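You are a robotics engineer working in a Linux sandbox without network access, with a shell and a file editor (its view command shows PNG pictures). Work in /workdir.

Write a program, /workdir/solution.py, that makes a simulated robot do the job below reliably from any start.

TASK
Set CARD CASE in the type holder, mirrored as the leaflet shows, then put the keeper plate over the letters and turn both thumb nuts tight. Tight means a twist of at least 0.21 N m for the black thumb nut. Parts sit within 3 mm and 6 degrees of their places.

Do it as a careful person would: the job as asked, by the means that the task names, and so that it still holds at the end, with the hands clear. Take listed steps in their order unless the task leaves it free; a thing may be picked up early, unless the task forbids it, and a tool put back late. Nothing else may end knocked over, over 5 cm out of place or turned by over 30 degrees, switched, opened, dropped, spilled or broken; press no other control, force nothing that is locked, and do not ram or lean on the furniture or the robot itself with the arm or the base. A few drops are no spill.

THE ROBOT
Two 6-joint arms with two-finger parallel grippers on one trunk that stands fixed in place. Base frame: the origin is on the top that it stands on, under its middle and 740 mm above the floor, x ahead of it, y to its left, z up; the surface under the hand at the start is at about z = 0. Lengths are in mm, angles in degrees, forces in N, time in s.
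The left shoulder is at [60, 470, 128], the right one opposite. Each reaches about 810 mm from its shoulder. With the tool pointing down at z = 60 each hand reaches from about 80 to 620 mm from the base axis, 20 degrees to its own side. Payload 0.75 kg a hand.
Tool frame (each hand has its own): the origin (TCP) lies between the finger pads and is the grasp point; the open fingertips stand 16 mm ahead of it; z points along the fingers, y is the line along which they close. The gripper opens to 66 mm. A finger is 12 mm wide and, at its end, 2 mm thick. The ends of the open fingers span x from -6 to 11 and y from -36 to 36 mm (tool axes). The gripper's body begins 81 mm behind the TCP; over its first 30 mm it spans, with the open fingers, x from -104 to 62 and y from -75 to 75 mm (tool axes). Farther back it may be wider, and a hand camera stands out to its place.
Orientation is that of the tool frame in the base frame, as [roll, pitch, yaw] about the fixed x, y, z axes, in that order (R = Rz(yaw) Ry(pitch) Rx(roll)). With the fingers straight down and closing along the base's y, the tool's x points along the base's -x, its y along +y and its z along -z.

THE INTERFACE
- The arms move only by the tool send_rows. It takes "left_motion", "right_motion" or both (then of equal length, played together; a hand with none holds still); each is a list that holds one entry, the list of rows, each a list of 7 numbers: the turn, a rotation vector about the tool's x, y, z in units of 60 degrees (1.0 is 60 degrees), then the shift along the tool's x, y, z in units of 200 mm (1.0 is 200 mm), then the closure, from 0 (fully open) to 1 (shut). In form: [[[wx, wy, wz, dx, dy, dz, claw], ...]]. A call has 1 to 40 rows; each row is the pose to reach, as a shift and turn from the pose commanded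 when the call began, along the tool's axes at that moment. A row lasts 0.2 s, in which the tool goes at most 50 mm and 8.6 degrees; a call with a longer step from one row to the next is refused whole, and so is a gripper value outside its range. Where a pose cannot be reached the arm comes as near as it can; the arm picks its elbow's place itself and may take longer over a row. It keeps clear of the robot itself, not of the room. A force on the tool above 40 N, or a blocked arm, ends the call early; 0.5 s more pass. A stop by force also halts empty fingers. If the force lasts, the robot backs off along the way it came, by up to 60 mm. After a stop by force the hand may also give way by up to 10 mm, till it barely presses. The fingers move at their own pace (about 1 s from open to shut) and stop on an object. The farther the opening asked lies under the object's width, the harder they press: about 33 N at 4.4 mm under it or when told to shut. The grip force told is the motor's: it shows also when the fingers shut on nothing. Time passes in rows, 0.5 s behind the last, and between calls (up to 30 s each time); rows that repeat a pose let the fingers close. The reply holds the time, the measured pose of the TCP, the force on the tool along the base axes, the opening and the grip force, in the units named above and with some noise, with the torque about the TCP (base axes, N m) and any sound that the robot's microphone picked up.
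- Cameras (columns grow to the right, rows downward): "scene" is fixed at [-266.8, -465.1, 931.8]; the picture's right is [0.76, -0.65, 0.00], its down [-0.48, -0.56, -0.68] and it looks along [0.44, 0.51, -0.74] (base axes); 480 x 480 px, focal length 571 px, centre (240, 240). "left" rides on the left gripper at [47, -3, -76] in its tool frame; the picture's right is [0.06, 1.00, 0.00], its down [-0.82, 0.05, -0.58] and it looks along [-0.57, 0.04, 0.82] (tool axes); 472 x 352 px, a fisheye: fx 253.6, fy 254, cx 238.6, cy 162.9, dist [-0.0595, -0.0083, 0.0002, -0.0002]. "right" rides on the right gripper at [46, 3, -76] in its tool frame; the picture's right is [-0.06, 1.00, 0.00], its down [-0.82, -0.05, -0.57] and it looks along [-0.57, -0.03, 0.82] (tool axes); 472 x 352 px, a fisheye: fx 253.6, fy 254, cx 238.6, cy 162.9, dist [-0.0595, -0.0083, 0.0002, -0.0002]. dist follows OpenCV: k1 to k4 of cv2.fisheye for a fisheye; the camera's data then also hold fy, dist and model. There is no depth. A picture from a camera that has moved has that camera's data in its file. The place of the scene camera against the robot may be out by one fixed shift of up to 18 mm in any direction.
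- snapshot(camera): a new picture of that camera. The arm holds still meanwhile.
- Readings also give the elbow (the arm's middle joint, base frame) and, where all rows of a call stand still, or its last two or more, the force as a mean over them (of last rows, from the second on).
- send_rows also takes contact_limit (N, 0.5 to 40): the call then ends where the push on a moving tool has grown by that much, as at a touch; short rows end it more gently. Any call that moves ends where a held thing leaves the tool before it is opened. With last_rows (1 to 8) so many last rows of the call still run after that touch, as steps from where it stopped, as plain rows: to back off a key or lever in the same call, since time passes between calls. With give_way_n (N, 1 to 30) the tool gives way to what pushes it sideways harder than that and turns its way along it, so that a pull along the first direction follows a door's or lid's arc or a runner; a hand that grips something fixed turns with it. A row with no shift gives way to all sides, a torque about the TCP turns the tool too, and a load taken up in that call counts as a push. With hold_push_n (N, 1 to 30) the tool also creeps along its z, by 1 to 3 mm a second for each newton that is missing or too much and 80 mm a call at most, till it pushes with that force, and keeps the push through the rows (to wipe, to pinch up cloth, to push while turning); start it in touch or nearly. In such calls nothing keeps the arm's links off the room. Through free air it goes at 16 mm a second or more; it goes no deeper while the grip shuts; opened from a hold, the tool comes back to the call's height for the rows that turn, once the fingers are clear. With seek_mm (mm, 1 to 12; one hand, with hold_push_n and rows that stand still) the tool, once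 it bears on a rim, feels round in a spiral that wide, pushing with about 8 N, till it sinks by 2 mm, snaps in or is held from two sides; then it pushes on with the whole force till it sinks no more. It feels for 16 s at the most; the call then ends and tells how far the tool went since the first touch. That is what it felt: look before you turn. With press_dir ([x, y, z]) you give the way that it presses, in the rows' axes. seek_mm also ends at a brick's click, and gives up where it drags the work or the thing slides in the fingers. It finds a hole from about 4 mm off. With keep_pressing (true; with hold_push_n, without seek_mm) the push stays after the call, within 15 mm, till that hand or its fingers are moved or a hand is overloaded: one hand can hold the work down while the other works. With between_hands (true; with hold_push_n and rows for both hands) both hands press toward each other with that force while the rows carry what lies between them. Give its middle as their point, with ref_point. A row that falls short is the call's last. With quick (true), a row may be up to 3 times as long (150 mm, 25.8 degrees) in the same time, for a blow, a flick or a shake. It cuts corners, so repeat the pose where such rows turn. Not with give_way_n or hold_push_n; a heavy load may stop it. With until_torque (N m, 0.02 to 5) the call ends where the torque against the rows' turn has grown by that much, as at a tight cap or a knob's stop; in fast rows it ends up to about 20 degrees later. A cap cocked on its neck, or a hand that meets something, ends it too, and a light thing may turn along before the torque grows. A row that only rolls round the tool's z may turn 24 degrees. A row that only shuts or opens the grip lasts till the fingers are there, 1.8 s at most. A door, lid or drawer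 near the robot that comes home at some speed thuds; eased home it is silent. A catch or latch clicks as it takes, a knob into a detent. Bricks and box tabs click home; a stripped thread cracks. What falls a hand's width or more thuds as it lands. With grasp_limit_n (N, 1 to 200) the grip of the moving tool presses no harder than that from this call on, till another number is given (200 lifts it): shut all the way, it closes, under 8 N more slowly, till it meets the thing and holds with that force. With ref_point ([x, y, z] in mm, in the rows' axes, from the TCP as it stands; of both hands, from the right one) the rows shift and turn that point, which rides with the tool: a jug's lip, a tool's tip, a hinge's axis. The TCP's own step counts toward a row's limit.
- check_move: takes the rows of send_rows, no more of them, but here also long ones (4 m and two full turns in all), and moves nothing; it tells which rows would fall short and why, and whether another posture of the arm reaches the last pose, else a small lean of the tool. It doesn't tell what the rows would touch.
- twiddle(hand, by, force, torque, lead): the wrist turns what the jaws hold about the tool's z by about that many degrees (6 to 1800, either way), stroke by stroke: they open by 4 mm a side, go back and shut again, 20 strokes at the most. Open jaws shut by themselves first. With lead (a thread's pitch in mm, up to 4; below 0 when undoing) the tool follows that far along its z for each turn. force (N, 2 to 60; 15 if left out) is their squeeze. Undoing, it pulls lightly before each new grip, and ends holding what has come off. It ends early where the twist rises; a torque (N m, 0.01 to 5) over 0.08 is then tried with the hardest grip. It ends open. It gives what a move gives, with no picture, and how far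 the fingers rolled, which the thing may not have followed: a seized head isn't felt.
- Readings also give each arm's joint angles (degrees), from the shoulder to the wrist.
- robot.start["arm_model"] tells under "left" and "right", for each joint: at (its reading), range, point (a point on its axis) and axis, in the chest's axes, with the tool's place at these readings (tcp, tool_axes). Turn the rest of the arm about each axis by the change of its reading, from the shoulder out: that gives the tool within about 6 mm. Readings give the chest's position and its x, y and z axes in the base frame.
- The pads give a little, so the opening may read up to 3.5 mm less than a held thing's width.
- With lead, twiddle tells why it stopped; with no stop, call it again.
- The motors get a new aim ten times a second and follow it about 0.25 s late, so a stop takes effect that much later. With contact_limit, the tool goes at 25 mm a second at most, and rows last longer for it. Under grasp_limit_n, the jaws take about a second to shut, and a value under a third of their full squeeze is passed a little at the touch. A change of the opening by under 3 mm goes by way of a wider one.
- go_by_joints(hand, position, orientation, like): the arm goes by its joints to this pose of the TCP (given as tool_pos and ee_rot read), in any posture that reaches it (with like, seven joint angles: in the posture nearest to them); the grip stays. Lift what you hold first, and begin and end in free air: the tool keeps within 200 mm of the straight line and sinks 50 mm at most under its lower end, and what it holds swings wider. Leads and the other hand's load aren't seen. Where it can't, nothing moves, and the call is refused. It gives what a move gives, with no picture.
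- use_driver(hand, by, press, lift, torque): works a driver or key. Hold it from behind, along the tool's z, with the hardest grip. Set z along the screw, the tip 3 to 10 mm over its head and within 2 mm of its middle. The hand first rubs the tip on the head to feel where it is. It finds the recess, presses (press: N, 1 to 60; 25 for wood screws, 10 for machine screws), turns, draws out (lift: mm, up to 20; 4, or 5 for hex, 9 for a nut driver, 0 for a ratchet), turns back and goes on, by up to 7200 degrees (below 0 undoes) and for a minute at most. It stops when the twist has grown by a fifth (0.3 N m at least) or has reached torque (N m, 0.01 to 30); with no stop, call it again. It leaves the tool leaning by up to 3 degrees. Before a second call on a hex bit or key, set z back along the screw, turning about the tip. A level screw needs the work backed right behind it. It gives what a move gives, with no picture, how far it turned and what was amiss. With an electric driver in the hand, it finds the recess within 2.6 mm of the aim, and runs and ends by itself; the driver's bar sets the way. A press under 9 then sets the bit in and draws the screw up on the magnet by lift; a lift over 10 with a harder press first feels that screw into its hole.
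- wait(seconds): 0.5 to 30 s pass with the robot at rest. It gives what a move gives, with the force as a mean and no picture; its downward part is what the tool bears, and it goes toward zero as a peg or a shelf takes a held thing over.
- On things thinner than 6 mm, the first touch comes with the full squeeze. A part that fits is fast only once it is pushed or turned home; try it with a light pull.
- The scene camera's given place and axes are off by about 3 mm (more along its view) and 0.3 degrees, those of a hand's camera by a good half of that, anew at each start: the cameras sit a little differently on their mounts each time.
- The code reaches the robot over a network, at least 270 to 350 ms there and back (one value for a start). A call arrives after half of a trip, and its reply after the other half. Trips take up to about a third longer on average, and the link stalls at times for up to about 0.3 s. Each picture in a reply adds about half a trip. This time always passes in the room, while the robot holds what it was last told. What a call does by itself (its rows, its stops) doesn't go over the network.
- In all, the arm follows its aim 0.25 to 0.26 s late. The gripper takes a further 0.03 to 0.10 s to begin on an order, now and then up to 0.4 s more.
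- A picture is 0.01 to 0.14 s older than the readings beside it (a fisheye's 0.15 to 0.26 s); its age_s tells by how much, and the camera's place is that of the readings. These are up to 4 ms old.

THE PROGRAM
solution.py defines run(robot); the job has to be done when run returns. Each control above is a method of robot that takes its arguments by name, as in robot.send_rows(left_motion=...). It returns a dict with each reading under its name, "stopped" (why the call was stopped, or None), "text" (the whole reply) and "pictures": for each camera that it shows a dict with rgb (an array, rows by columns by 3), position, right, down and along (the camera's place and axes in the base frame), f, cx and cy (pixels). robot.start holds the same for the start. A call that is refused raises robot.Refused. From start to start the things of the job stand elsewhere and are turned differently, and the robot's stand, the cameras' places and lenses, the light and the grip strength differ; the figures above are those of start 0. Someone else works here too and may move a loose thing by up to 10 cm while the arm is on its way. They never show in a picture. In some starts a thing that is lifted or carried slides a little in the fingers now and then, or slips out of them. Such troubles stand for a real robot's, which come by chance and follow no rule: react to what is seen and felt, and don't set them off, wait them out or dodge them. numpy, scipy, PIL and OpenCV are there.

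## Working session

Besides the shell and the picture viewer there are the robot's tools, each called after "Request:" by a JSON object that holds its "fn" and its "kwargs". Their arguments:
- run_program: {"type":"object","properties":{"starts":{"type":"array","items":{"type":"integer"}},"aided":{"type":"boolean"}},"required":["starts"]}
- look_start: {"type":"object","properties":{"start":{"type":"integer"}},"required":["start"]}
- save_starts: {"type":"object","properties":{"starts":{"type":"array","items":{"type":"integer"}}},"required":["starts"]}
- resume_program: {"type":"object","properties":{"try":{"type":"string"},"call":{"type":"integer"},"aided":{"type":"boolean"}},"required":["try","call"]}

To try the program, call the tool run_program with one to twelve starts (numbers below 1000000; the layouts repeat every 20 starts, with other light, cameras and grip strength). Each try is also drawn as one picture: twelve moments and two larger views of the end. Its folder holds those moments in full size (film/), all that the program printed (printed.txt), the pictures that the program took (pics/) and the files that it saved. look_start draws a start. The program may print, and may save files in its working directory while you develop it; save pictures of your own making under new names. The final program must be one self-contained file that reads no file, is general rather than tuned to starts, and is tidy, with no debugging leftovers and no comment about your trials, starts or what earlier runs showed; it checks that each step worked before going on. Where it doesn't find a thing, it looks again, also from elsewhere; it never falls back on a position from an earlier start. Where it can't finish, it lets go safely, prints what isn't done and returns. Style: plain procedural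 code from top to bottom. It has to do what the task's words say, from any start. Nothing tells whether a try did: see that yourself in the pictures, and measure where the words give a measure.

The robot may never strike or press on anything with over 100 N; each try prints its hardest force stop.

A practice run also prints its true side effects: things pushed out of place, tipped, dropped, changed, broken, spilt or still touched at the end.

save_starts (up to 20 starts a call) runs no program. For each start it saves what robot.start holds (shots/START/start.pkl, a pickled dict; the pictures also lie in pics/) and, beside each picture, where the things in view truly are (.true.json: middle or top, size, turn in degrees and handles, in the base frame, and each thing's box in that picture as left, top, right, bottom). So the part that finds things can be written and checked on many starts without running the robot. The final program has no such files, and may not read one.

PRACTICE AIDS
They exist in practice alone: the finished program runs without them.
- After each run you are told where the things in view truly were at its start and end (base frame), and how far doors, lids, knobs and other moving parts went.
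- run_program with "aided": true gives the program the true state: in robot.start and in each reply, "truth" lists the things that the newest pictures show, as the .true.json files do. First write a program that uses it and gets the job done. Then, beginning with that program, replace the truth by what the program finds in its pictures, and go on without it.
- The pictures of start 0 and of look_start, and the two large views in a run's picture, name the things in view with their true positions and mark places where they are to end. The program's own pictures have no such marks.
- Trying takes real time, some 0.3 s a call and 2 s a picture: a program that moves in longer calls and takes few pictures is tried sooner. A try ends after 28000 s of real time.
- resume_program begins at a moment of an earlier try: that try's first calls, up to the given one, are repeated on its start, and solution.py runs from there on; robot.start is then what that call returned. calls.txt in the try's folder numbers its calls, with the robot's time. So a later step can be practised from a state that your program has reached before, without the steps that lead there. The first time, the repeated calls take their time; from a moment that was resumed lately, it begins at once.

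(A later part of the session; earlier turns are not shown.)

View /workdir/v/a.png

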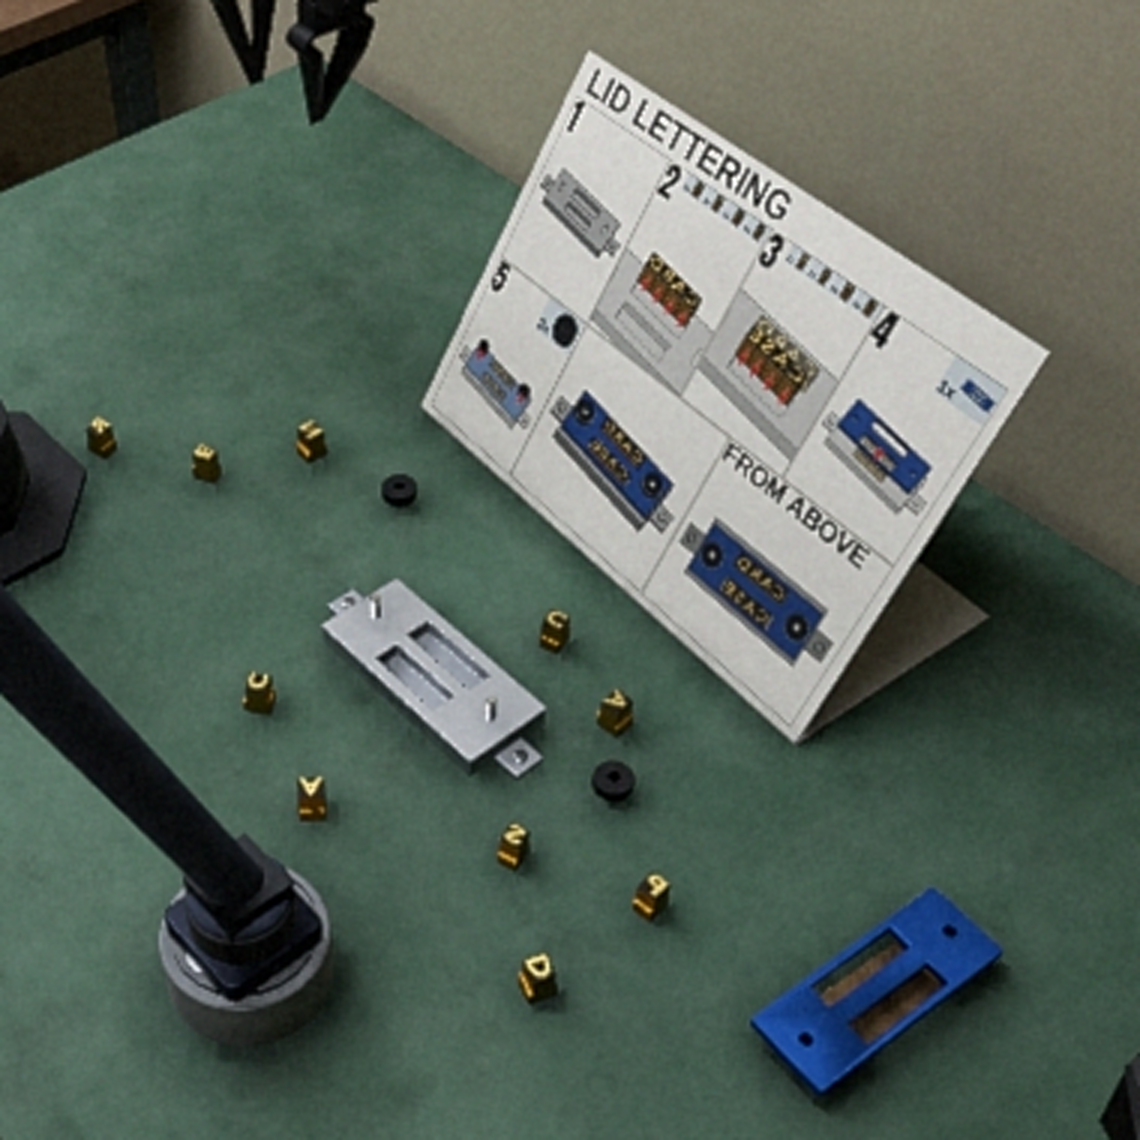

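View /workdir/v/m0.png

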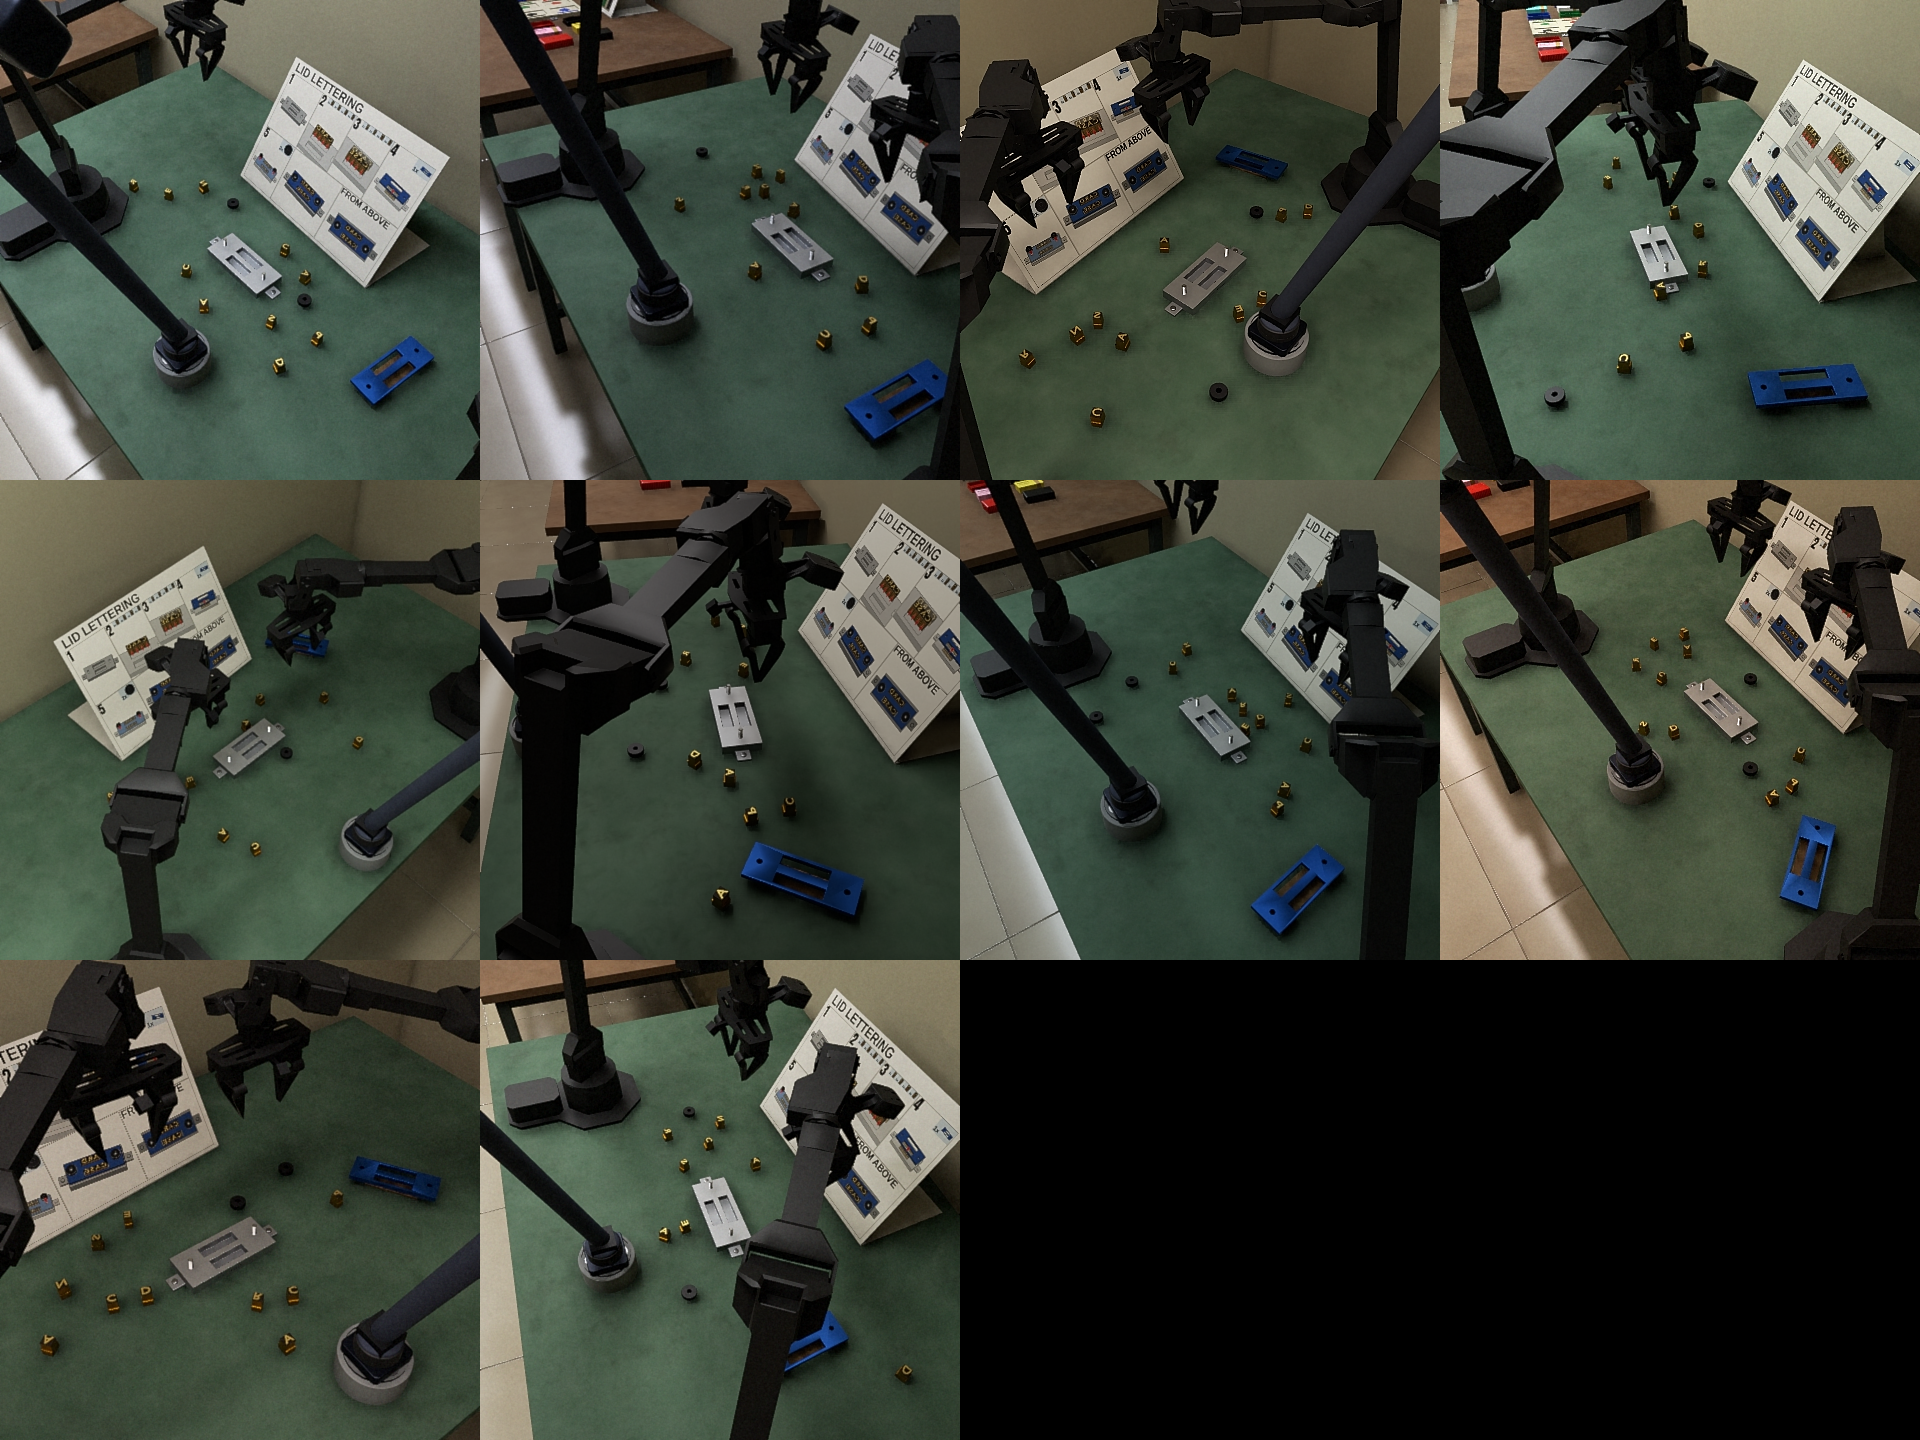

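View /workdir/v/m1.png

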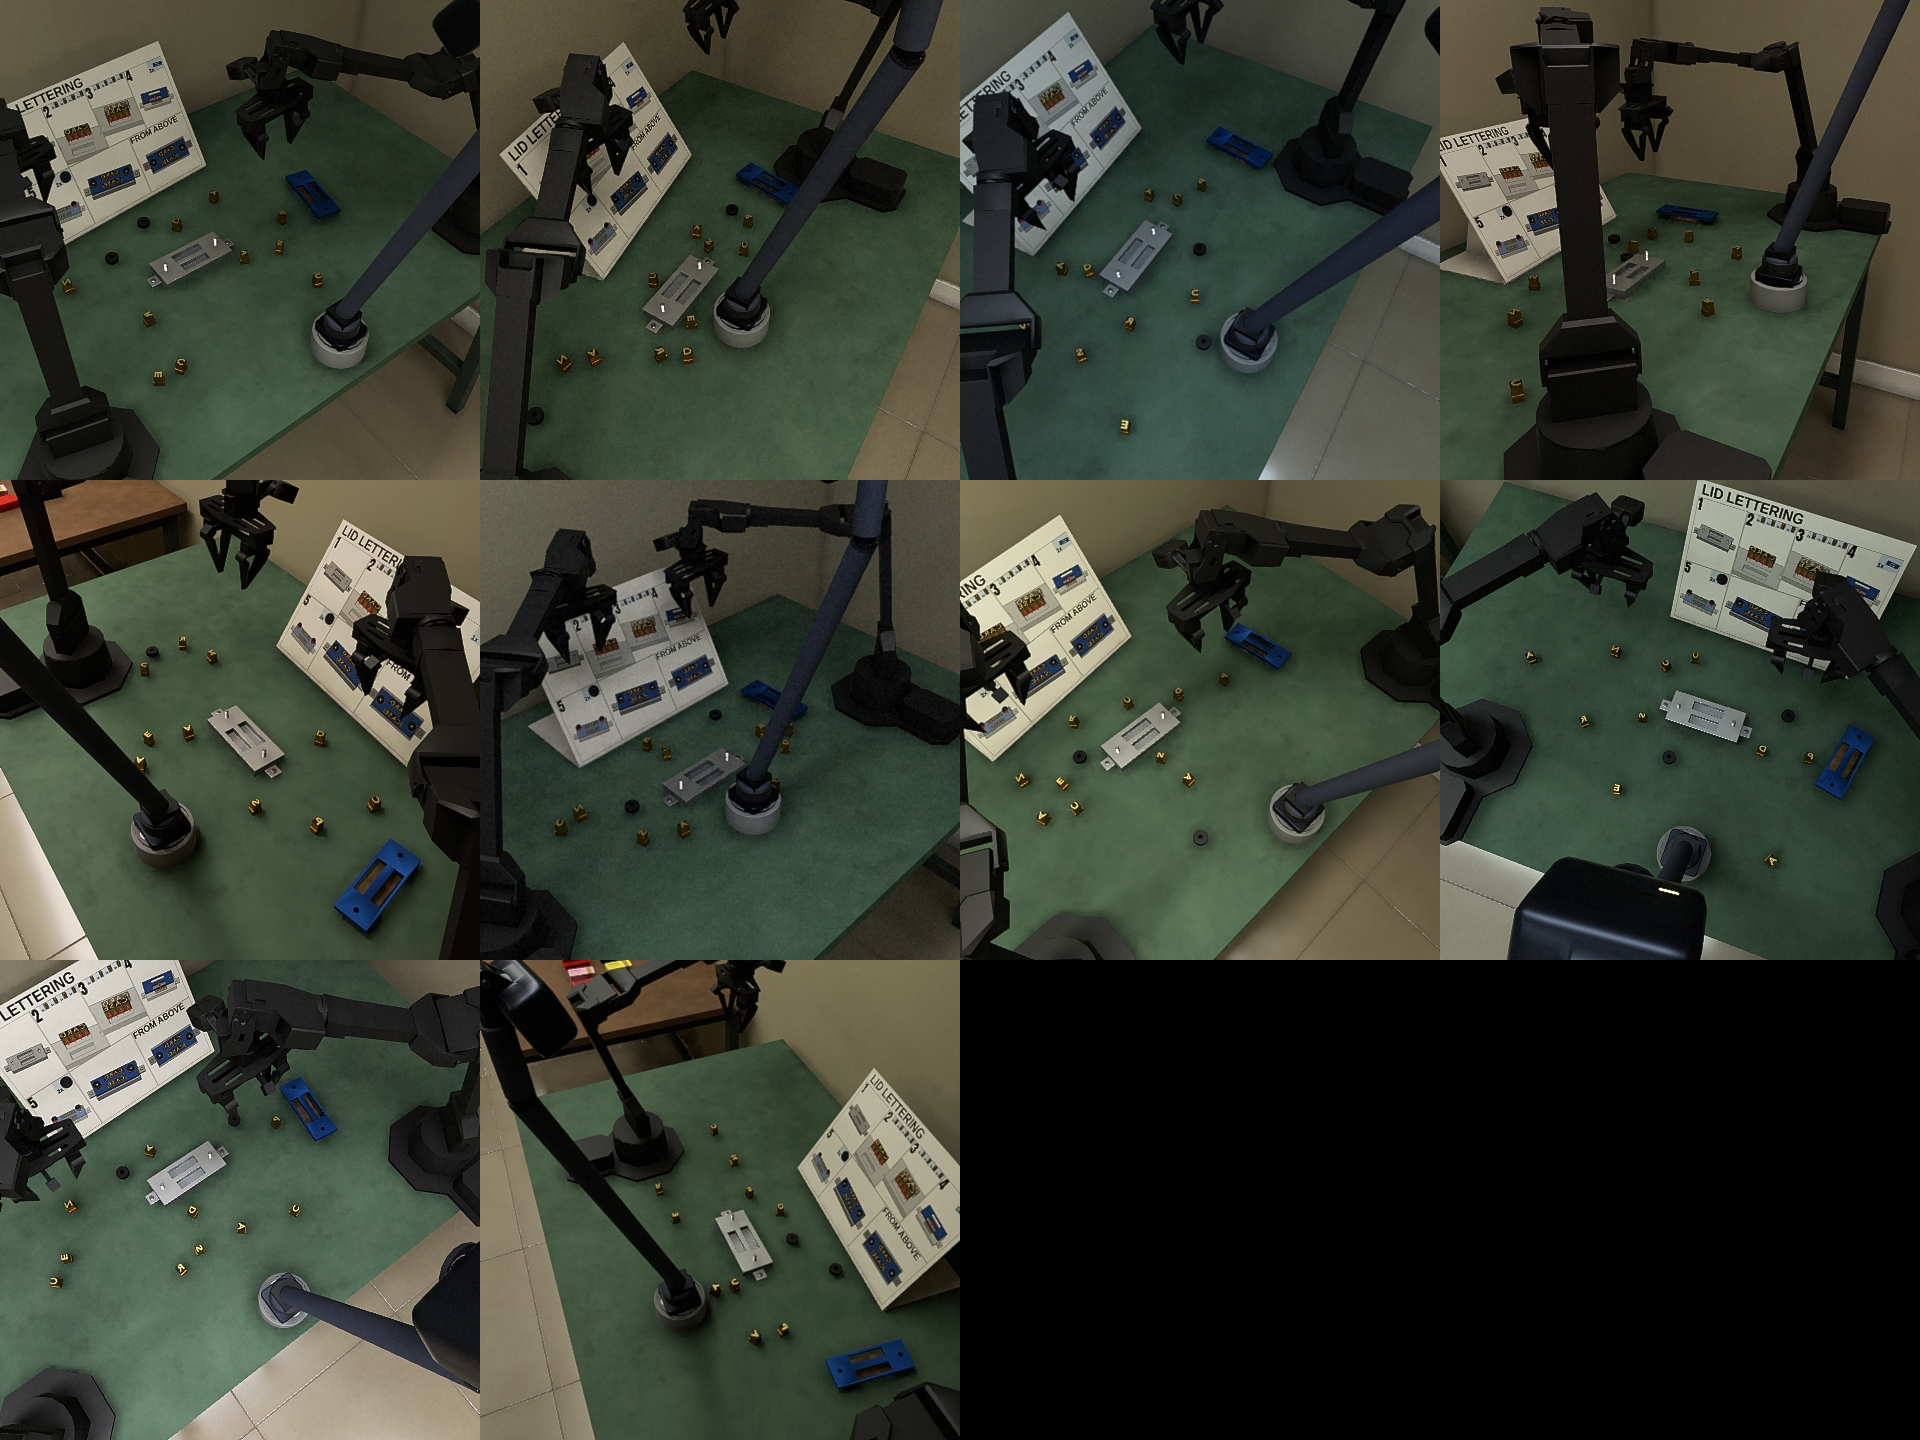

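```bash
cd /workdir; cat > stat.py <<'E'
import json,pickle,numpy as np
for s in range(20):
    T={}
    for c in ('scene','left','right'):
        for t in json.load(open(f'shots/{s}/pics/000_{c}.true.json'))['things']:
            T[(t['name'],tuple(t.get('centre',t.get('top',[0,0,0]))))]=t
    d=pickle.load(open(f'shots/{s}/start.pkl','rb'))
    print(s,'sh',d['arm_model']['left']['point'][1],d['arm_model']['right']['point'][1],d['chest position'],'L',d['left_tool_pos'],'R',d['right_tool_pos'],'cam',d['pictures']['scene']['position'],d['pictures']['scene']['f'],d['pictures']['left']['f'],d['pictures']['left']['rgb'].shape)
    print('   ',' '.join(f"{k[0].replace('brass letter ','').replace(' block','').replace('black thumb ','').replace('blue keeper ','')}({k[1][0]:.0f},{k[1][1]:.0f},{t['yaw']:.0f})" for k,t in sorted(T.items()) if 'rest' not in k[0]), set(t['foot_top_z'][0] for t in T.values()))
E
mv stat.py st_.py; python3 st_.py
```

```text
0 sh [60.0, 470.0, 0.0] [60.0, -470.0, 0.0] [-0.0, 0.0, 128.0] L [318.3, 343.1, 322.5] R [395.1, -469.9, 202.5] cam [-266.8 -465.1  931.8] 570.6 253.6 (352, 472, 3)
    nut(260,-46,-177) nut(329,252,96) plate(268,-257,-4) a(102,69,142) a(300,-9,-175) c(128,160,-141) c(319,71,107) d(123,-121,70) e(233,368,-156) n(310,335,-94) p(215,-125,-85) r(188,445,13) s(175,-43,-72) leaflet(489,102,-94) {0.0, 14.0}
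1 sh [60.0, 470.0, 0.0] [60.0, -470.0, 0.0] [0.0, -0.1, 128.0] L [317.4, 153.8, 243.1] R [331.5, -116.3, 221.0] cam [-223.2 -564.   647.4] 555.9 253.6 (352, 472, 3)
    nut(301,424,-161) nut(416,-247,104) plate(212,-297,1) a(182,16,-164) a(344,129,-157) c(188,-164,-84) c(331,213,177) d(316,-100,63) e(393,245,10) n(360,285,-94) p(265,-175,-85) r(296,228,-82) s(160,254,18) leaflet(539,78,-97) {0.0, 14.0}
2 sh [60.0, 470.0, 0.0] [60.0, -470.0, 0.0] [-0.0, 0.1, 128.0] L [325.8, 136.7, 221.5] R [320.5, -145.5, 221.4] cam [-245.4  497.6  763.1] 563.9 253.6 (352, 472, 3)
    nut(19,122,167) nut(211,-254,167) plate(314,-382,10) a(194,147,-70) a(290,-63,-143) c(71,-67,29) c(128,264,29) d(130,-318,30) e(83,-16,-122) n(260,185,-94) p(165,-275,-85) r(286,265,98) s(256,142,-142) leaflet(492,-40,-88) {0.0, 14.0}
3 sh [60.0, 470.0, 0.0] [60.0, -470.0, 0.0] [-0.1, -0.1, 128.1] L [333.1, 116.2, 221.1] R [287.2, -206.9, 281.9] cam [ 131.3 -779.9  622.9] 548.1 253.6 (352, 472, 3)
    nut(115,-268,-51) nut(509,227,149) plate(446,-355,-11) a(308,-103,90) a(399,125,-97) c(217,-241,67) c(444,260,-84) d(426,50,-171) e(292,285,27) n(410,235,-94) p(315,-225,-85) r(395,-67,152) s(329,370,-102) leaflet(651,17,-90) {0.0, 14.0}
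4 sh [60.0, 470.0, 0.0] [60.0, -470.0, 0.0] [-0.2, -0.0, 128.0] L [316.3, 156.7, 221.7] R [324.2, -137.8, 221.0] cam [-289.5  600.2 1186.1] 659.4 253.6 (352, 472, 3)
    nut(264,-49,-88) plate(482,-308,29) a(207,190,99) a(378,-35,172) c(141,163,-102) c(413,-112,-87) d(175,-183,-177) e(347,156,-24) n(410,235,-94) p(315,-225,-85) r(385,176,151) s(430,300,160) leaflet(609,21,-86) {0.0, 14.0}
5 sh [60.0, 470.0, 0.0] [60.0, -470.0, 0.0] [0.2, -0.1, 128.1] L [321.9, 145.5, 221.7] R [330.5, -119.6, 221.3] cam [ 181.5 -739.6  679.4] 561.6 253.6 (352, 472, 3)
    nut(153,-54,-13) nut(209,122,138) plate(360,-341,-32) a(250,-351,45) a(297,-144,-104) c(347,329,17) c(375,-217,-94) d(248,-95,41) e(373,134,41) n(410,235,-94) p(315,-225,-85) r(265,191,54) s(396,274,121) leaflet(642,74,-83) {0.0, 14.0}
6 sh [60.0, 470.0, 0.0] [60.0, -470.0, 0.0] [-0.0, -0.0, 127.9] L [289.9, 302.4, 342.2] R [348.9, -45.7, 219.3] cam [-171.1 -491.4  766.3] 518.2 253.6 (352, 472, 3)
    nut(43,245,-139) nut(153,305,-67) plate(152,-257,10) a(250,-100,-149) a(311,153,-27) c(249,294,-120) c(351,-39,-152) d(314,59,157) e(274,55,-158) n(310,335,-94) p(215,-125,-85) r(305,105,146) s(401,78,-46) leaflet(544,122,-95) {0.0, 14.0}
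7 sh [60.0, 470.0, 0.0] [60.0, -470.0, 0.0] [0.0, 0.0, 128.0] L [368.4, 196.4, 221.6] R [341.9, -79.2, 220.5] cam [-256.9 -496.5  779. ] 522.9 253.6 (352, 472, 3)
    nut(181,-101,112) nut(339,82,145) plate(134,-296,33) a(170,-174,76) a(279,231,153) c(183,190,101) c(275,-132,-154) d(117,51,170) e(234,296,-171) n(310,285,-94) p(215,-175,-85) r(162,259,59) s(75,93,28) leaflet(504,62,-95) {0.0, 14.0}
8 sh [60.0, 470.0, 0.0] [60.0, -470.0, 0.0] [0.0, -0.1, 127.9] L [309.5, 171.3, 278.4] R [345.1, -66.5, 220.2] cam [-245.8  392.4  771. ] 615.6 253.6 (352, 472, 3)
    nut(358,-33,-107) nut(378,-154,-65) plate(241,-289,32) a(93,71,-91) a(282,341,38) c(152,14,65) c(294,237,70) d(277,189,70) e(429,139,-114) n(360,285,-94) p(265,-175,-85) r(173,62,40) s(413,203,-29) leaflet(582,124,-84) {0.0, 14.0}
9 sh [60.0, 470.0, 0.0] [60.0, -470.0, 0.0] [-0.1, -0.1, 127.8] L [305.2, 179.2, 260.8] R [347.2, -56.1, 220.2] cam [  24.6 -542.9  864. ] 536.3 253.6 (352, 472, 3)
    nut(121,-97,-95) nut(255,344,171) plate(265,-250,8) a(113,33,-41) a(340,144,0) c(265,231,93) c(322,-46,91) d(403,-346,25) e(154,38,-85) n(310,285,-94) p(215,-175,-85) r(189,286,-83) s(197,188,-61) leaflet(533,116,-85) {0.0, 14.0}
10 sh [60.0, 470.0, 0.0] [60.0, -470.0, 0.0] [-0.2, -0.1, 128.1] L [441.9, 366.6, 222.3] R [279.4, -66.4, 258.0] cam [-471.1  574.4  999.9] 659.4 253.6 (352, 472, 3)
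    nut(428,228,-31) nut(481,122,-15) plate(332,-226,-11) a(270,11,155) a(458,-46,-160) c(125,257,30) c(134,-67,70) d(430,70,118) e(126,303,-34) n(410,335,-94) p(315,-125,-85) r(247,249,-1) s(249,-65,35) leaflet(642,118,-84) {0.0, 14.0}
11 sh [60.0, 470.0, 0.0] [60.0, -470.0, 0.0] [0.1, 0.1, 128.0] L [287.5, -1.1, 219.9] R [331.3, -430.8, 270.4] cam [-261.   485.1  831.9] 536.2 253.6 (352, 472, 3)
    nut(164,-240,38) nut(185,327,-152) plate(134,-352,-9) a(175,199,67) a(191,-143,-150) c(82,-151,111) c(190,10,-155) d(41,110,42) e(74,52,-48) n(210,235,-94) p(115,-225,-85) r(82,134,155) s(147,-121,173) leaflet(408,-134,-80) {0.0, 14.0}
12 sh [60.0, 470.0, 0.0] [60.0, -470.0, 0.0] [-0.0, 0.1, 127.9] L [350.5, 37.6, 219.7] R [300.7, -292.5, 342.4] cam [-109.6  329.3  848.4] 485.1 253.6 (352, 472, 3)
    nut(70,38,-99) nut(181,-130,26) plate(248,-418,-5) a(349,-191,-173) a(389,54,-65) c(131,-32,32) c(289,-213,-13) d(340,29,56) e(102,230,-156) n(360,185,-94) p(265,-275,-85) r(203,79,-171) s(241,173,55) leaflet(573,-145,-86) {0.0, 14.0}
13 sh [60.0, 470.0, 0.0] [60.0, -470.0, 0.0] [0.1, 0.1, 127.9] L [305.4, 177.9, 267.6] R [333.0, -112.8, 221.1] cam [-233.   829.   465.9] 523.5 253.6 (352, 472, 3)
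    nut(333,-17,-17) nut(418,-94,-162) plate(339,-313,2) a(161,12,125) a(348,-65,-15) c(133,-138,-102) c(224,425,50) d(350,-153,164) e(258,281,41) n(360,285,-94) p(265,-175,-85) r(90,106,-28) s(421,170,110) leaflet(589,-21,-87) {0.0, 14.0}
14 sh [60.0, 470.0, 0.0] [60.0, -470.0, 0.0] [0.2, -0.0, 128.0] L [286.2, 209.8, 293.0] R [335.9, -102.5, 220.8] cam [-166.9 -448.   780.3] 540.8 253.6 (352, 472, 3)
    nut(213,431,38) nut(420,-193,179) plate(222,-257,12) a(38,156,134) a(149,173,171) c(169,384,144) c(322,-149,-106) d(345,18,122) e(81,202,-165) n(310,335,-94) p(215,-125,-85) r(282,414,-35) s(154,-37,-94) leaflet(540,78,-93) {0.0, 14.0}
15 sh [60.0, 470.0, 0.0] [60.0, -470.0, 0.0] [0.1, -0.1, 128.0] L [336.2, 106.4, 250.0] R [364.9, -202.7, 221.9] cam [-585.7  633.5  891.9] 659.4 253.6 (352, 472, 3)
    nut(161,153,-103) nut(262,-152,-16) plate(208,-280,2) a(18,-77,-21) a(50,124,-96) c(202,280,131) c(232,12,-117) d(81,-177,137) e(280,23,20) n(210,235,-94) p(115,-225,-85) r(152,-179,-92) s(84,189,-70) leaflet(426,-49,-89) {0.0, 14.0}
16 sh [60.0, 470.0, 0.0] [60.0, -470.0, 0.0] [-0.1, 0.0, 128.1] L [381.6, 299.4, 261.0] R [284.0, -45.4, 246.9] cam [-92.3 336.  850.9] 461.3 253.6 (352, 472, 3)
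    nut(90,157,161) nut(377,223,-58) plate(329,-250,9) a(189,97,97) a(316,347,22) c(290,291,-178) c(410,71,178) d(354,-24,-84) e(351,282,99) n(410,335,-94) p(315,-125,-85) r(452,183,41) s(262,105,124) leaflet(621,166,-80) {0.0, 14.0}
17 sh [60.0, 470.0, 0.0] [60.0, -470.0, 0.0] [0.0, -0.0, 128.0] L [371.9, 272.5, 222.4] R [337.6, -96.3, 220.7] cam [-96.8 -27.1 998.9] 501.4 253.6 (352, 472, 3)
    nut(172,92,-90) nut(341,-112,-104) plate(282,-245,-14) a(45,-159,-27) a(284,455,-47) c(364,169,-119) c(403,115,-169) d(249,-81,-94) e(75,166,-80) n(360,285,-94) p(265,-175,-85) r(185,286,-46) s(234,174,-168) leaflet(576,-9,-92) {0.0, 14.0}
18 sh [60.0, 470.0, 0.0] [60.0, -470.0, 0.0] [-0.0, -0.0, 128.0] L [358.0, 216.3, 221.8] R [269.0, -102.9, 273.2] cam [-49.4 143.7 967.6] 479.4 253.6 (352, 472, 3)
    nut(375,-155,134) nut(412,109,59) plate(299,-301,-7) a(165,-21,140) a(419,35,35) c(130,-131,113) c(289,334,-131) d(251,40,-64) e(319,296,159) n(410,235,-94) p(315,-225,-85) r(167,125,-82) s(177,73,-10) leaflet(638,-12,-87) {0.0, 14.0}
19 sh [60.0, 470.0, 0.0] [60.0, -470.0, 0.0] [0.0, 0.1, 128.0] L [327.5, 498.8, 297.5] R [394.8, -469.5, 201.9] cam [-139.9 -548.9  976.7] 544.4 253.6 (352, 472, 3)
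    nut(283,66,-93) nut(330,-40,-100) plate(279,-248,-7) a(77,8,36) a(108,-120,-151) c(117,2,-170) c(256,461,-77) d(294,147,68) e(65,217,-91) n(260,335,-94) r(58,315,178) s(251,224,-166) {0.0, 14.0}
```

```bash
cd /workdir; cat > lib0.py <<'E'
import time, pickle
import numpy as np
from scipy.spatial.transform import Rotation as Rot

S = {}
LOG = []

def pose(r, h):
    return np.array(r[h + '_tool_pos'], float), Rot.from_euler('xyz', r[h + '_ee_rot'], degrees=True).as_matrix()

def down(yaw, tilt=0.0):
    c, s = np.cos(np.radians(yaw)), np.sin(np.radians(yaw))
    R = np.array([[c, s, 0], [s, -c, 0], [0, 0, -1.0]])
    return R @ Rot.from_euler('y', tilt, degrees=True).as_matrix()

def init(robot):
    S['r'] = robot.start
    for h in ('left', 'right'):
        S[h] = list(pose(robot.start, h)) + [1 - robot.start[h + '_gripper_width'] / 66]

def move(robot, h, p, R, claw=None, step=30.0, hold=0, **kw):
    p0, R0, c0 = S[h]
    claw = c0 if claw is None else claw
    claw = float(np.clip(claw, 0, 1))
    p = np.array(p, float)
    d = R0.T @ (p - p0)
    w = Rot.from_matrix(R0.T @ R).as_rotvec(degrees=True)
    n = int(max(1, np.ceil(np.linalg.norm(d) / step), np.ceil(np.linalg.norm(w) / 8)))
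    rows = [list(w * min(1, (i + 1) / n) / 60) + list(d * min(1, (i + 1) / n) / 200) + [claw] for i in range(n + hold)]
    t = time.time()
    r = robot.send_rows(**{h + '_motion': [rows]}, **kw)
    S[h] = [p, R, claw]
    S['r'] = r
    q, Q = pose(r, h)
    print(h, 'cmd', p.round(1), 'err', (q - p).round(1), Rot.from_matrix(Q @ R.T).as_rotvec(degrees=True).round(1), 'F', r[h + '_wrist_force'], 'q', r[h + '_joint angles'], 'w', r[h + '_gripper_width'], r['stopped'], list(r['pictures']), 'clock', r['clock'], 'dt %.1f' % (time.time() - t))
    return r

def snap(robot, c, tag=''):
    t = time.time()
    r = robot.snapshot(camera=c)
    LOG.append((tag, c, r, S['r']))
    print('snap', len(LOG) - 1, tag, 'dt %.1f' % (time.time() - t))
    return r

def dump():
    pickle.dump(LOG, open('log.pkl', 'wb'))
E
cat lib0.py > solution.py; cat >> solution.py <<'E'
def run(robot):
    init(robot)
    print(robot.start.get('truth'))
    r = move(robot, 'left', [300, 200, 220], down(180, 0))
    print(r['text'])
    print({k: v for k, v in r.items() if k not in ('pictures', 'text')})
    r = snap(robot, 'left')
    print({k: v for k, v in r.items() if k not in ('pictures')})
    for y in (240, 150, 60, -20):
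        move(robot, 'left', [400, y, 220], down(180, -25))
        snap(robot, 'left')
    for y in (-30, 90, 200):
        move(robot, 'left', [360, y, 120], down(180, -25))
        snap(robot, 'left')
    move(robot, 'left', [250, 150, 150], down(140, 0))
    for z in (120, 70, 50):
        move(robot, 'left', [225, 95, z], down(90, 0))
        snap(robot, 'left')
    move(robot, 'left', [225, 80, 80], down(90, 30))
    snap(robot, 'left')
    move(robot, 'left', [235, 100, 80], down(180, 30))
    snap(robot, 'left')
    move(robot, 'left', [225, 100, 55], down(180, 0))
    snap(robot, 'left')
    snap(robot, 'scene')
    move(robot, 'left', [233, 368, 100], down(180, 0))
    for yaw in (204, 114, 24):
        move(robot, 'left', [233, 368, 60], down(yaw, 0))
        snap(robot, 'left')
    move(robot, 'left', [329, 252, 60], down(114, 0))
    snap(robot, 'left')
    move(robot, 'right', [268, -257, 120], down(180, 0))
    snap(robot, 'right')
    move(robot, 'right', [268, -257, 80], down(270, 30))
    snap(robot, 'right')
    move(robot, 'right', [268, -257, 60], down(180, 0))
    snap(robot, 'right')
    dump()
E
```

```text
(no output)
```

Request:
{"fn": "run_program", "kwargs": {"starts": [0], "aided": true}}

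```text
start 0: the program ran to its end; ended at 62 s after 45 calls; force stops 0; side effects: none; picture: runs/003_start0/film.png
truly, at the start (base frame, mm): brass letter c block middle [128.0, 160.0, 13.0], turned -141.0 degrees; brass letter a block middle [102.0, 69.0, 13.0], turned 142.0 degrees; brass letter r block middle [188.0, 445.0, 13.0], turned 13.0 degrees; brass letter d block middle [123.0, -121.0, 13.0], turned 70.0 degrees; brass letter c block middle [319.0, 71.0, 13.0], turned 107.0 degrees; brass letter a block middle [300.0, -9.0, 13.0], turned -175.0 degrees; brass letter s block middle [175.0, -43.0, 13.0], turned -72.0 degrees; brass letter e block middle [233.0, 368.0, 13.0], turned -156.0 degrees; blue keeper plate middle [268.0, -257.0, 18.0], turned -4.0 degrees; black thumb nut middle [260.0, -46.0, 8.0], turned -177.0 degrees; black thumb nut middle [329.0, 252.0, 8.0], turned 96.0 degrees; brass letter n block middle [310.0, 335.0, 13.0], turned -94.0 degrees; plate rest middle [268.0, -257.0, 7.0], turned -95.0 degrees; leaflet middle [489.0, 102.0, 133.0], turned -94.0 degrees; brass letter p block middle [215.0, -125.0, 13.0], turned -85.0 degrees
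truly, at the end (base frame, mm): brass letter c block middle [128.0, 160.0, 13.0], turned -141.0 degrees; brass letter a block middle [102.0, 69.0, 13.0], turned 142.0 degrees; brass letter r block middle [188.0, 445.0, 13.0], turned 13.0 degrees; brass letter d block middle [123.0, -121.0, 13.0], turned 70.0 degrees; brass letter c block middle [319.0, 71.0, 13.0], turned 107.0 degrees; brass letter a block middle [300.0, -9.0, 13.0], turned -175.0 degrees; brass letter s block middle [175.0, -43.0, 13.0], turned -72.0 degrees; brass letter e block middle [233.0, 368.0, 13.0], turned -156.0 degrees; blue keeper plate middle [268.0, -257.0, 18.0], turned -4.0 degrees; black thumb nut middle [260.0, -46.0, 8.0], turned -177.0 degrees; black thumb nut middle [329.0, 252.0, 8.0], turned 96.0 degrees; plate rest middle [268.0, -257.0, 7.0], turned -95.0 degrees; brass letter n block middle [310.0, 335.0, 13.0], turned -94.0 degrees; brass letter p block middle [215.0, -125.0, 13.0], turned -85.0 degrees; leaflet middle [489.0, 102.0, 133.0], turned -94.0 degrees

left cmd [225.  95. 120.] err [ 2.4 21.7 -2.2] [ 1.1 -0.2  0.9] F [-1.8, 5.4, -0.3] q [65.0, 9.8, 0.0, 98.9, -0.7, 72.2, -23.9] w 66.0 None [] clock 21.7 dt 1.4
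snap 8  dt 0.9
left cmd [225.  95.  70.] err [ 4.6 16.1  4.7] [ 0.1 -0.7  0.3] F [0.6, -1.0, 2.9] q [65.0, 13.3, 0.0, 102.8, -0.7, 63.7, -24.4] w 66.0 None [] clock 23.5 dt 0.6
snap 9  dt 0.9
left cmd [225.  95.  50.] err [ 4.6 15.6  4.1] [ 0.  -0.6  0.3] F [0.8, -1.4, 1.1] q [65.0, 15.2, 0.0, 104.5, -0.7, 60.2, -24.4] w 66.0 None [] clock 25.0 dt 0.7
snap 10  dt 1.0
left cmd [225.  80.  80.] err [ 3.1 18.6 -2.1] [ 0.4  0.  -0. ] F [-1.7, 8.1, 0.0] q [70.4, 33.9, 0.0, 74.4, -10.0, 100.6, -18.9] w 66.0 None [] clock 27.2 dt 0.8
snap 11  dt 1.1
left cmd [235. 100.  80.] err [ 1.4 15.3 -6.7] [ 1.1 -0.2 -0.9] F [5.4, -6.8, -1.6] q [52.5, 25.2, 0.0, 89.9, 22.4, 85.6, 46.0] w 66.0 None [] clock 31.0 dt 2.3
snap 12  dt 1.0
left cmd [225. 100.  55.] err [ 3.1 16.4 -5.2] [0.9 0.3 0.1] F [3.9, -5.7, -1.6] q [64.6, 15.2, 0.0, 105.3, 0.0, 60.5, 64.7] w 66.0 None [] clock 33.2 dt 1.2
snap 13  dt 1.1
snap 14  dt 0.9
left cmd [233. 368. 100.] err [ 3.  13.8  0.1] [-0.1 -0.4 -0. ] F [3.7, -2.8, 0.3] q [26.6, -25.9, 0.0, 140.4, 0.0, 65.2, 26.6] w 66.0 None [] clock 37.1 dt 2.1
left cmd [233. 368.  60.] err [ 3.8 14.   3.3] [-0.3 -0.7 -0.5] F [1.7, 0.0, 1.6] q [26.5, -21.5, 0.0, 145.1, -0.1, 55.7, 50.1] w 66.0 None [] clock 38.8 dt 1.2
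snap 15  dt 1.0
left cmd [233. 368.  60.] err [ 2.8 15.6  0.8] [-0.  -0.4  0.6] F [1.6, -1.3, 0.7] q [26.4, -21.3, 0.0, 145.5, -0.2, 55.4, -38.9] w 66.0 None [] clock 42.6 dt 1.8
snap 16  dt 0.9
left cmd [233. 368.  60.] err [ 1.8 15.1  1.3] [-0.2 -0.3 -0.1] F [-0.2, -0.9, 0.4] q [26.4, -21.5, 0.0, 145.6, 0.0, 55.6, -129.8] w 66.0 None [] clock 46.4 dt 1.7
snap 17  dt 1.0
left cmd [329. 252.  60.] err [-0.4 20.3 -0.8] [ 0.3  0.3 -0.1] F [-2.7, 3.2, -0.6] q [36.5, 4.6, 0.0, 118.4, -0.2, 57.4, -29.6] w 66.0 None [] clock 50.1 dt 1.7
snap 18  dt 0.9
right cmd [ 268. -257.  120.] err [ 1.2 -0.1  0.6] [-0.3 -0.5 -0. ] F [0.9, -0.7, 1.9] q [45.9, -7.4, 0.0, 119.6, -0.6, 67.7, 46.0] w 66.0 None [] clock 53.4 dt 1.8
snap 19  dt 1.0
right cmd [ 268. -257.   80.] err [ 1.6 -3.3 -1.2] [-0.4 -0.4 -0.7] F [-1.6, -4.0, -0.1] q [56.0, 11.9, 0.0, 109.9, -16.6, 84.4, -27.7] w 66.0 None [] clock 57.1 dt 2.0
snap 20  dt 0.9
right cmd [ 268. -257.   60.] err [ 1.5 -0.8 -2.1] [-0.9 -0.2  0.5] F [2.9, 3.1, -1.1] q [45.9, -1.1, 0.0, 126.0, -0.9, 55.7, 45.8] w 66.0 None [] clock 60.9 dt 2.2
snap 21  dt 1.1
```

```bash
cd /workdir; ls runs/003_start0 runs/003_start0/pics | head -40; head -c 9000 runs/003_start0/printed.txt | cut -c1-1200; head -20 runs/003_start0/calls.txt | cut -c1-300
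```

```text
runs/003_start0:
calls.txt
film
film.png
log.pkl
pics
printed.txt
solution.py

runs/003_start0/pics:
000_left.json
000_left.png
000_right.json
000_right.png
000_scene.json
000_scene.png
002_left.json
002_left.png
004_left.json
004_left.png
007_left.json
007_left.png
009_left.json
009_left.png
011_left.json
011_left.png
014_left.json
014_left.png
016_left.json
016_left.png
018_left.json
018_left.png
022_left.json
022_left.png
024_left.json
024_left.png
027_left.json
027_left.png
029_left.json
029_left.png
[{'name': 'brass letter c block', 'centre': [128.0, 160.0, 13.0], 'size': [16.0, 19.0, 26.0], 'yaw': -141.0, 'tilt': 0, 'foot_top_z': [0.0, 27.0]}, {'name': 'brass letter a block', 'centre': [102.0, 69.0, 13.0], 'size': [17.0, 19.0, 26.0], 'yaw': 142.0, 'tilt': 0, 'foot_top_z': [0.0, 27.0]}, {'name': 'brass letter r block', 'centre': [188.0, 445.0, 13.0], 'size': [15.0, 19.0, 26.0], 'yaw': 13.0, 'tilt': 0, 'foot_top_z': [0.0, 27.0]}, {'name': 'brass letter d block', 'centre': [123.0, -121.0, 13.0], 'size': [16.0, 19.0, 26.0], 'yaw': 70.0, 'tilt': 0, 'foot_top_z': [0.0, 27.0]}, {'name': 'brass letter c block', 'centre': [319.0, 71.0, 13.0], 'size': [16.0, 19.0, 26.0], 'yaw': 107.0, 'tilt': 0, 'foot_top_z': [0.0, 27.0]}, {'name': 'brass letter a block', 'centre': [300.0, -9.0, 13.0], 'size': [17.0, 19.0, 26.0], 'yaw': -175.0, 'tilt': 0, 'foot_top_z': [0.0, 27.0]}, {'name': 'brass letter s block', 'centre': [175.0, -43.0, 13.0], 'size': [14.0, 19.0, 26.0], 'yaw': -72.0, 'tilt': 0, 'foot_top_z': [0.0, 27.0]}, {'name': 'brass letter e block', 'centre': [233.0, 368.0, 13.0], 'size': [13.0, 19.0, 26.0], 'yaw': -156.0, 'tilt': 0, 'foot_top_z': [0.0, 27.0]}, {'name': 'blue keeper plate', 'c
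left cmd [300. 200. 220.] err [1.  0.6 3. ] [-0.  -0.3 -0.1] F [1.4, -0.1, 1.8] q [48.3, 0.3, 0.0, 90.7, -0.2, 88.9, 48.2] w 66.0 None [] clock 1.9 dt 1.4
clock: 1.9
left_tool_pos: [301.0, 200.6, 223.0]
left_ee_rot: [-180.0, 0.3, 179.9]
left_wrist_force: [1.4, -0.1, 1.8]
left_torque: [0.03, 0.08, -0.11]
left_gripper_width: 66.0
left_grasp_force: 0.0
left_joint angles: [48.3, 0.3, 0.0, 90.7, -0.2, 88.9, 48.2]
left_elbow: [100.8, 425.1, 428.0]
right_tool_pos: [395.1, -470.4, 202.5]
right_ee_rot: [-179.8, -1.0, -179.7]
right_wrist_force: [-0.6, -0.2, 0.3]
right_torque: [0.07, -0.06, 0.04]
right_gripper_width: 66.0
right_grasp_force: 0.1
right_joint angles: [0.1, -3.7, 0.0, 99.2, -0.2, 85.5, -0.2]
right_elbow: [100.1, -470.0, 431.0]
left joints allow a turn about the tool's z of: [220.0, -120.0]
chest position: [-0.0, 0.0, 128.0]
chest axes: [[1.0, 0.0, 0.0], [0.0, 1.0, 0.0], [0.0, 0.0, 1.0]]
{'stopped': None, 'clock': 1.9, 'left_tool_pos': [301.0, 200.6, 223.0], 'left_ee_rot': [-180.0, 0.3, 179.9], 'left_wrist_force': [1.4, -0.1, 1.8], 'left_torque': [0.03, 0.08, -0.11], 'left_gripper_width': 66.0, 'left_grasp_force': 0.0, 'left_joint angles': [48.3, 0.3, 0.0, 90.7, -0.2, 88.9, 48.2], 'left_elbow': [100.8, 425.1, 428.0], 'right_tool_pos': [395.1, -470.4, 202.5], 'right_ee_rot': [-179.8, -1.0, -179.7], 'right_wrist_force': [-0.6, -0.2, 0.3], 'right_torque': [0.07, -0.06, 0.04], 'right_gripper_width': 66.0, 'right_grasp_force': 0.1, 'right_joint angles': [0.1, -3.7, 0.0, 99.2, -0.2, 85.5, -0.2], 'right_elbow': [100.1, -470.0, 431.0], "left joints allow a turn about the tool's z of": [220.0, -120.0], 'chest position': [-0.0, 0.0, 128.0], 'chest axes': [[1.0, 0.0, 0.0], [0.0, 1.0, 0.0], [0.0, 0.0, 1.0]], 'truth': [{'name': 'brass letter c block', 'centre': [128.0, 160.0, 13.0],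 'size': [16.0, 19.0, 26.0], 'yaw': -141.0, 'tilt': 0, 'foot_top_z': [0.0, 27.0]}, {'name': 'brass letter a block', 'centre': [102.0, 69.0, 13.0], 'size': [17.0, 19.0, 26.0], 'yaw': 142.0, 'tilt': 0, 'foot_top_z': [0.0, 27.0]}, {'name': 'brass letter r block', 'centre': [188.0, 445.0, 13.0], 'size': 
snap 0  dt 1.1
{'stopped': None, 'text': 'taken', 'taken': '', 'truth': [{'name': 'brass letter c block', 'centre': [128.0, 160.0, 13.0], 'size': [16.0, 19.0, 26.0], 'yaw': -141.0, 'tilt': 0, 'foot_top_z': [0.0, 27.0]}, {'name': 'brass letter a block', 'centre': [102.0, 69.0, 13.0], 'size': [17.0, 19.0, 26.0], 'yaw': 142.0, 'tilt': 0, 'foot_top_z': [0.0, 27.0]}, {'name': 'brass letter r block', 'centre': [188.0, 445.0, 13.0], 'size': [15.0, 19.0, 26.0], 'yaw': 13.0, 'tilt': 0, 'foot_top_z': [0.0, 27.0]}, {'name': 'brass letter d block', 'centre': [123.0, -121.0, 13.0], 'size': [16.0, 19.0, 26.0], 'yaw': 70.0, 'tilt': 0, 'foot_top_z': [0.0, 27.0]}, {'name': 'brass letter c block', 'centre': [319.0, 71.0, 13.0], 'size': [16.0, 19.0, 26.0], 'yaw': 107.0, 'tilt': 0, 'foot_top_z': [0.0, 27.0]}, {'name': 'brass letter a block', 'centre': [300.0, -9.0, 13.0], 'size': [17.0, 19.0, 26.0], 'yaw': -175.0, 'tilt': 0, 'foot_top_z': [0.0, 27.0]}, {'name': 'brass letter s block', 'centre': [175.0, -43.0, 13.0], 'size': [14.0, 19.0, 26.0], 'yaw': -72.0, 'tilt': 0, 'foot_top_z': [0.0, 27.0]}, {'name': 'brass letter e block', 'centre': [233.0, 368.0, 13.0], 'size': [13.0, 19.0, 26.0], 'yaw': -156.0, 'tilt': 0, 'fo
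left cmd [400. 240. 220.] err [ 0.7 -4.  -4. ] [ 0.4  0.8 -0.2] F [4.9, -3.9, 3.0] q [42.2, -1.6, 0.0, 97.6, -17.6, 66.8, 46.4] w 66.0 None [] clock 4.1 dt 1.4
snap 1  dt 1.0
left cmd [400. 150. 220.] err [-0.6  4.5 -3. ] [ 0.7  0.4 -0.3] F [-4.2, 4.8, -3.3] q [51.1, 9.5, 0.0, 83.4, -20.2, 72.5, 54.3] w 66.0 None [] clock 6.1 dt 1.2
snap 2  dt 1.1
left cmd [400.  60. 220.] err [-0.7  3.2 -4.5] [ 0.9  0.3 -0.3] F [-4.7, 7.6, -3.7] q [58.0, 25.7, 0.0, 59.6, -21.3, 82.2, 58.0] w 66.0 None [] clock 8.1 dt 1.2
snap 3  dt 1.0
left cmd [400. -20. 220.] err [ 2.4 16.1 -0.8] [ 0.4 -0.   0.2] F [-2.2, 3.7, -0.6] q [61.5, 50.4, 0.0, 14.6, -22.5, 101.9, 54.3] w 66.0 None [] clock 10.1 dt 1.1
snap 4  dt 1.0
left cmd 
1 1.9 s send_rows
2 2.3 s snapshot
3 4.1 s send_rows
4 4.5 s snapshot
5 6.1 s send_rows
6 6.5 s snapshot
7 8.1 s send_rows
8 8.4 s snapshot
9 10.1 s send_rows
10 10.5 s snapshot
11 12.5 s send_rows
12 12.8 s snapshot
13 14.7 s send_rows
14 15.0 s snapshot
15 16.8 s send_rows
16 17.2 s snapshot
17 19.4 s send_rows
18 21.7 s send_rows
19 22.0 s snapshot
20 23.5 s send_rows
```

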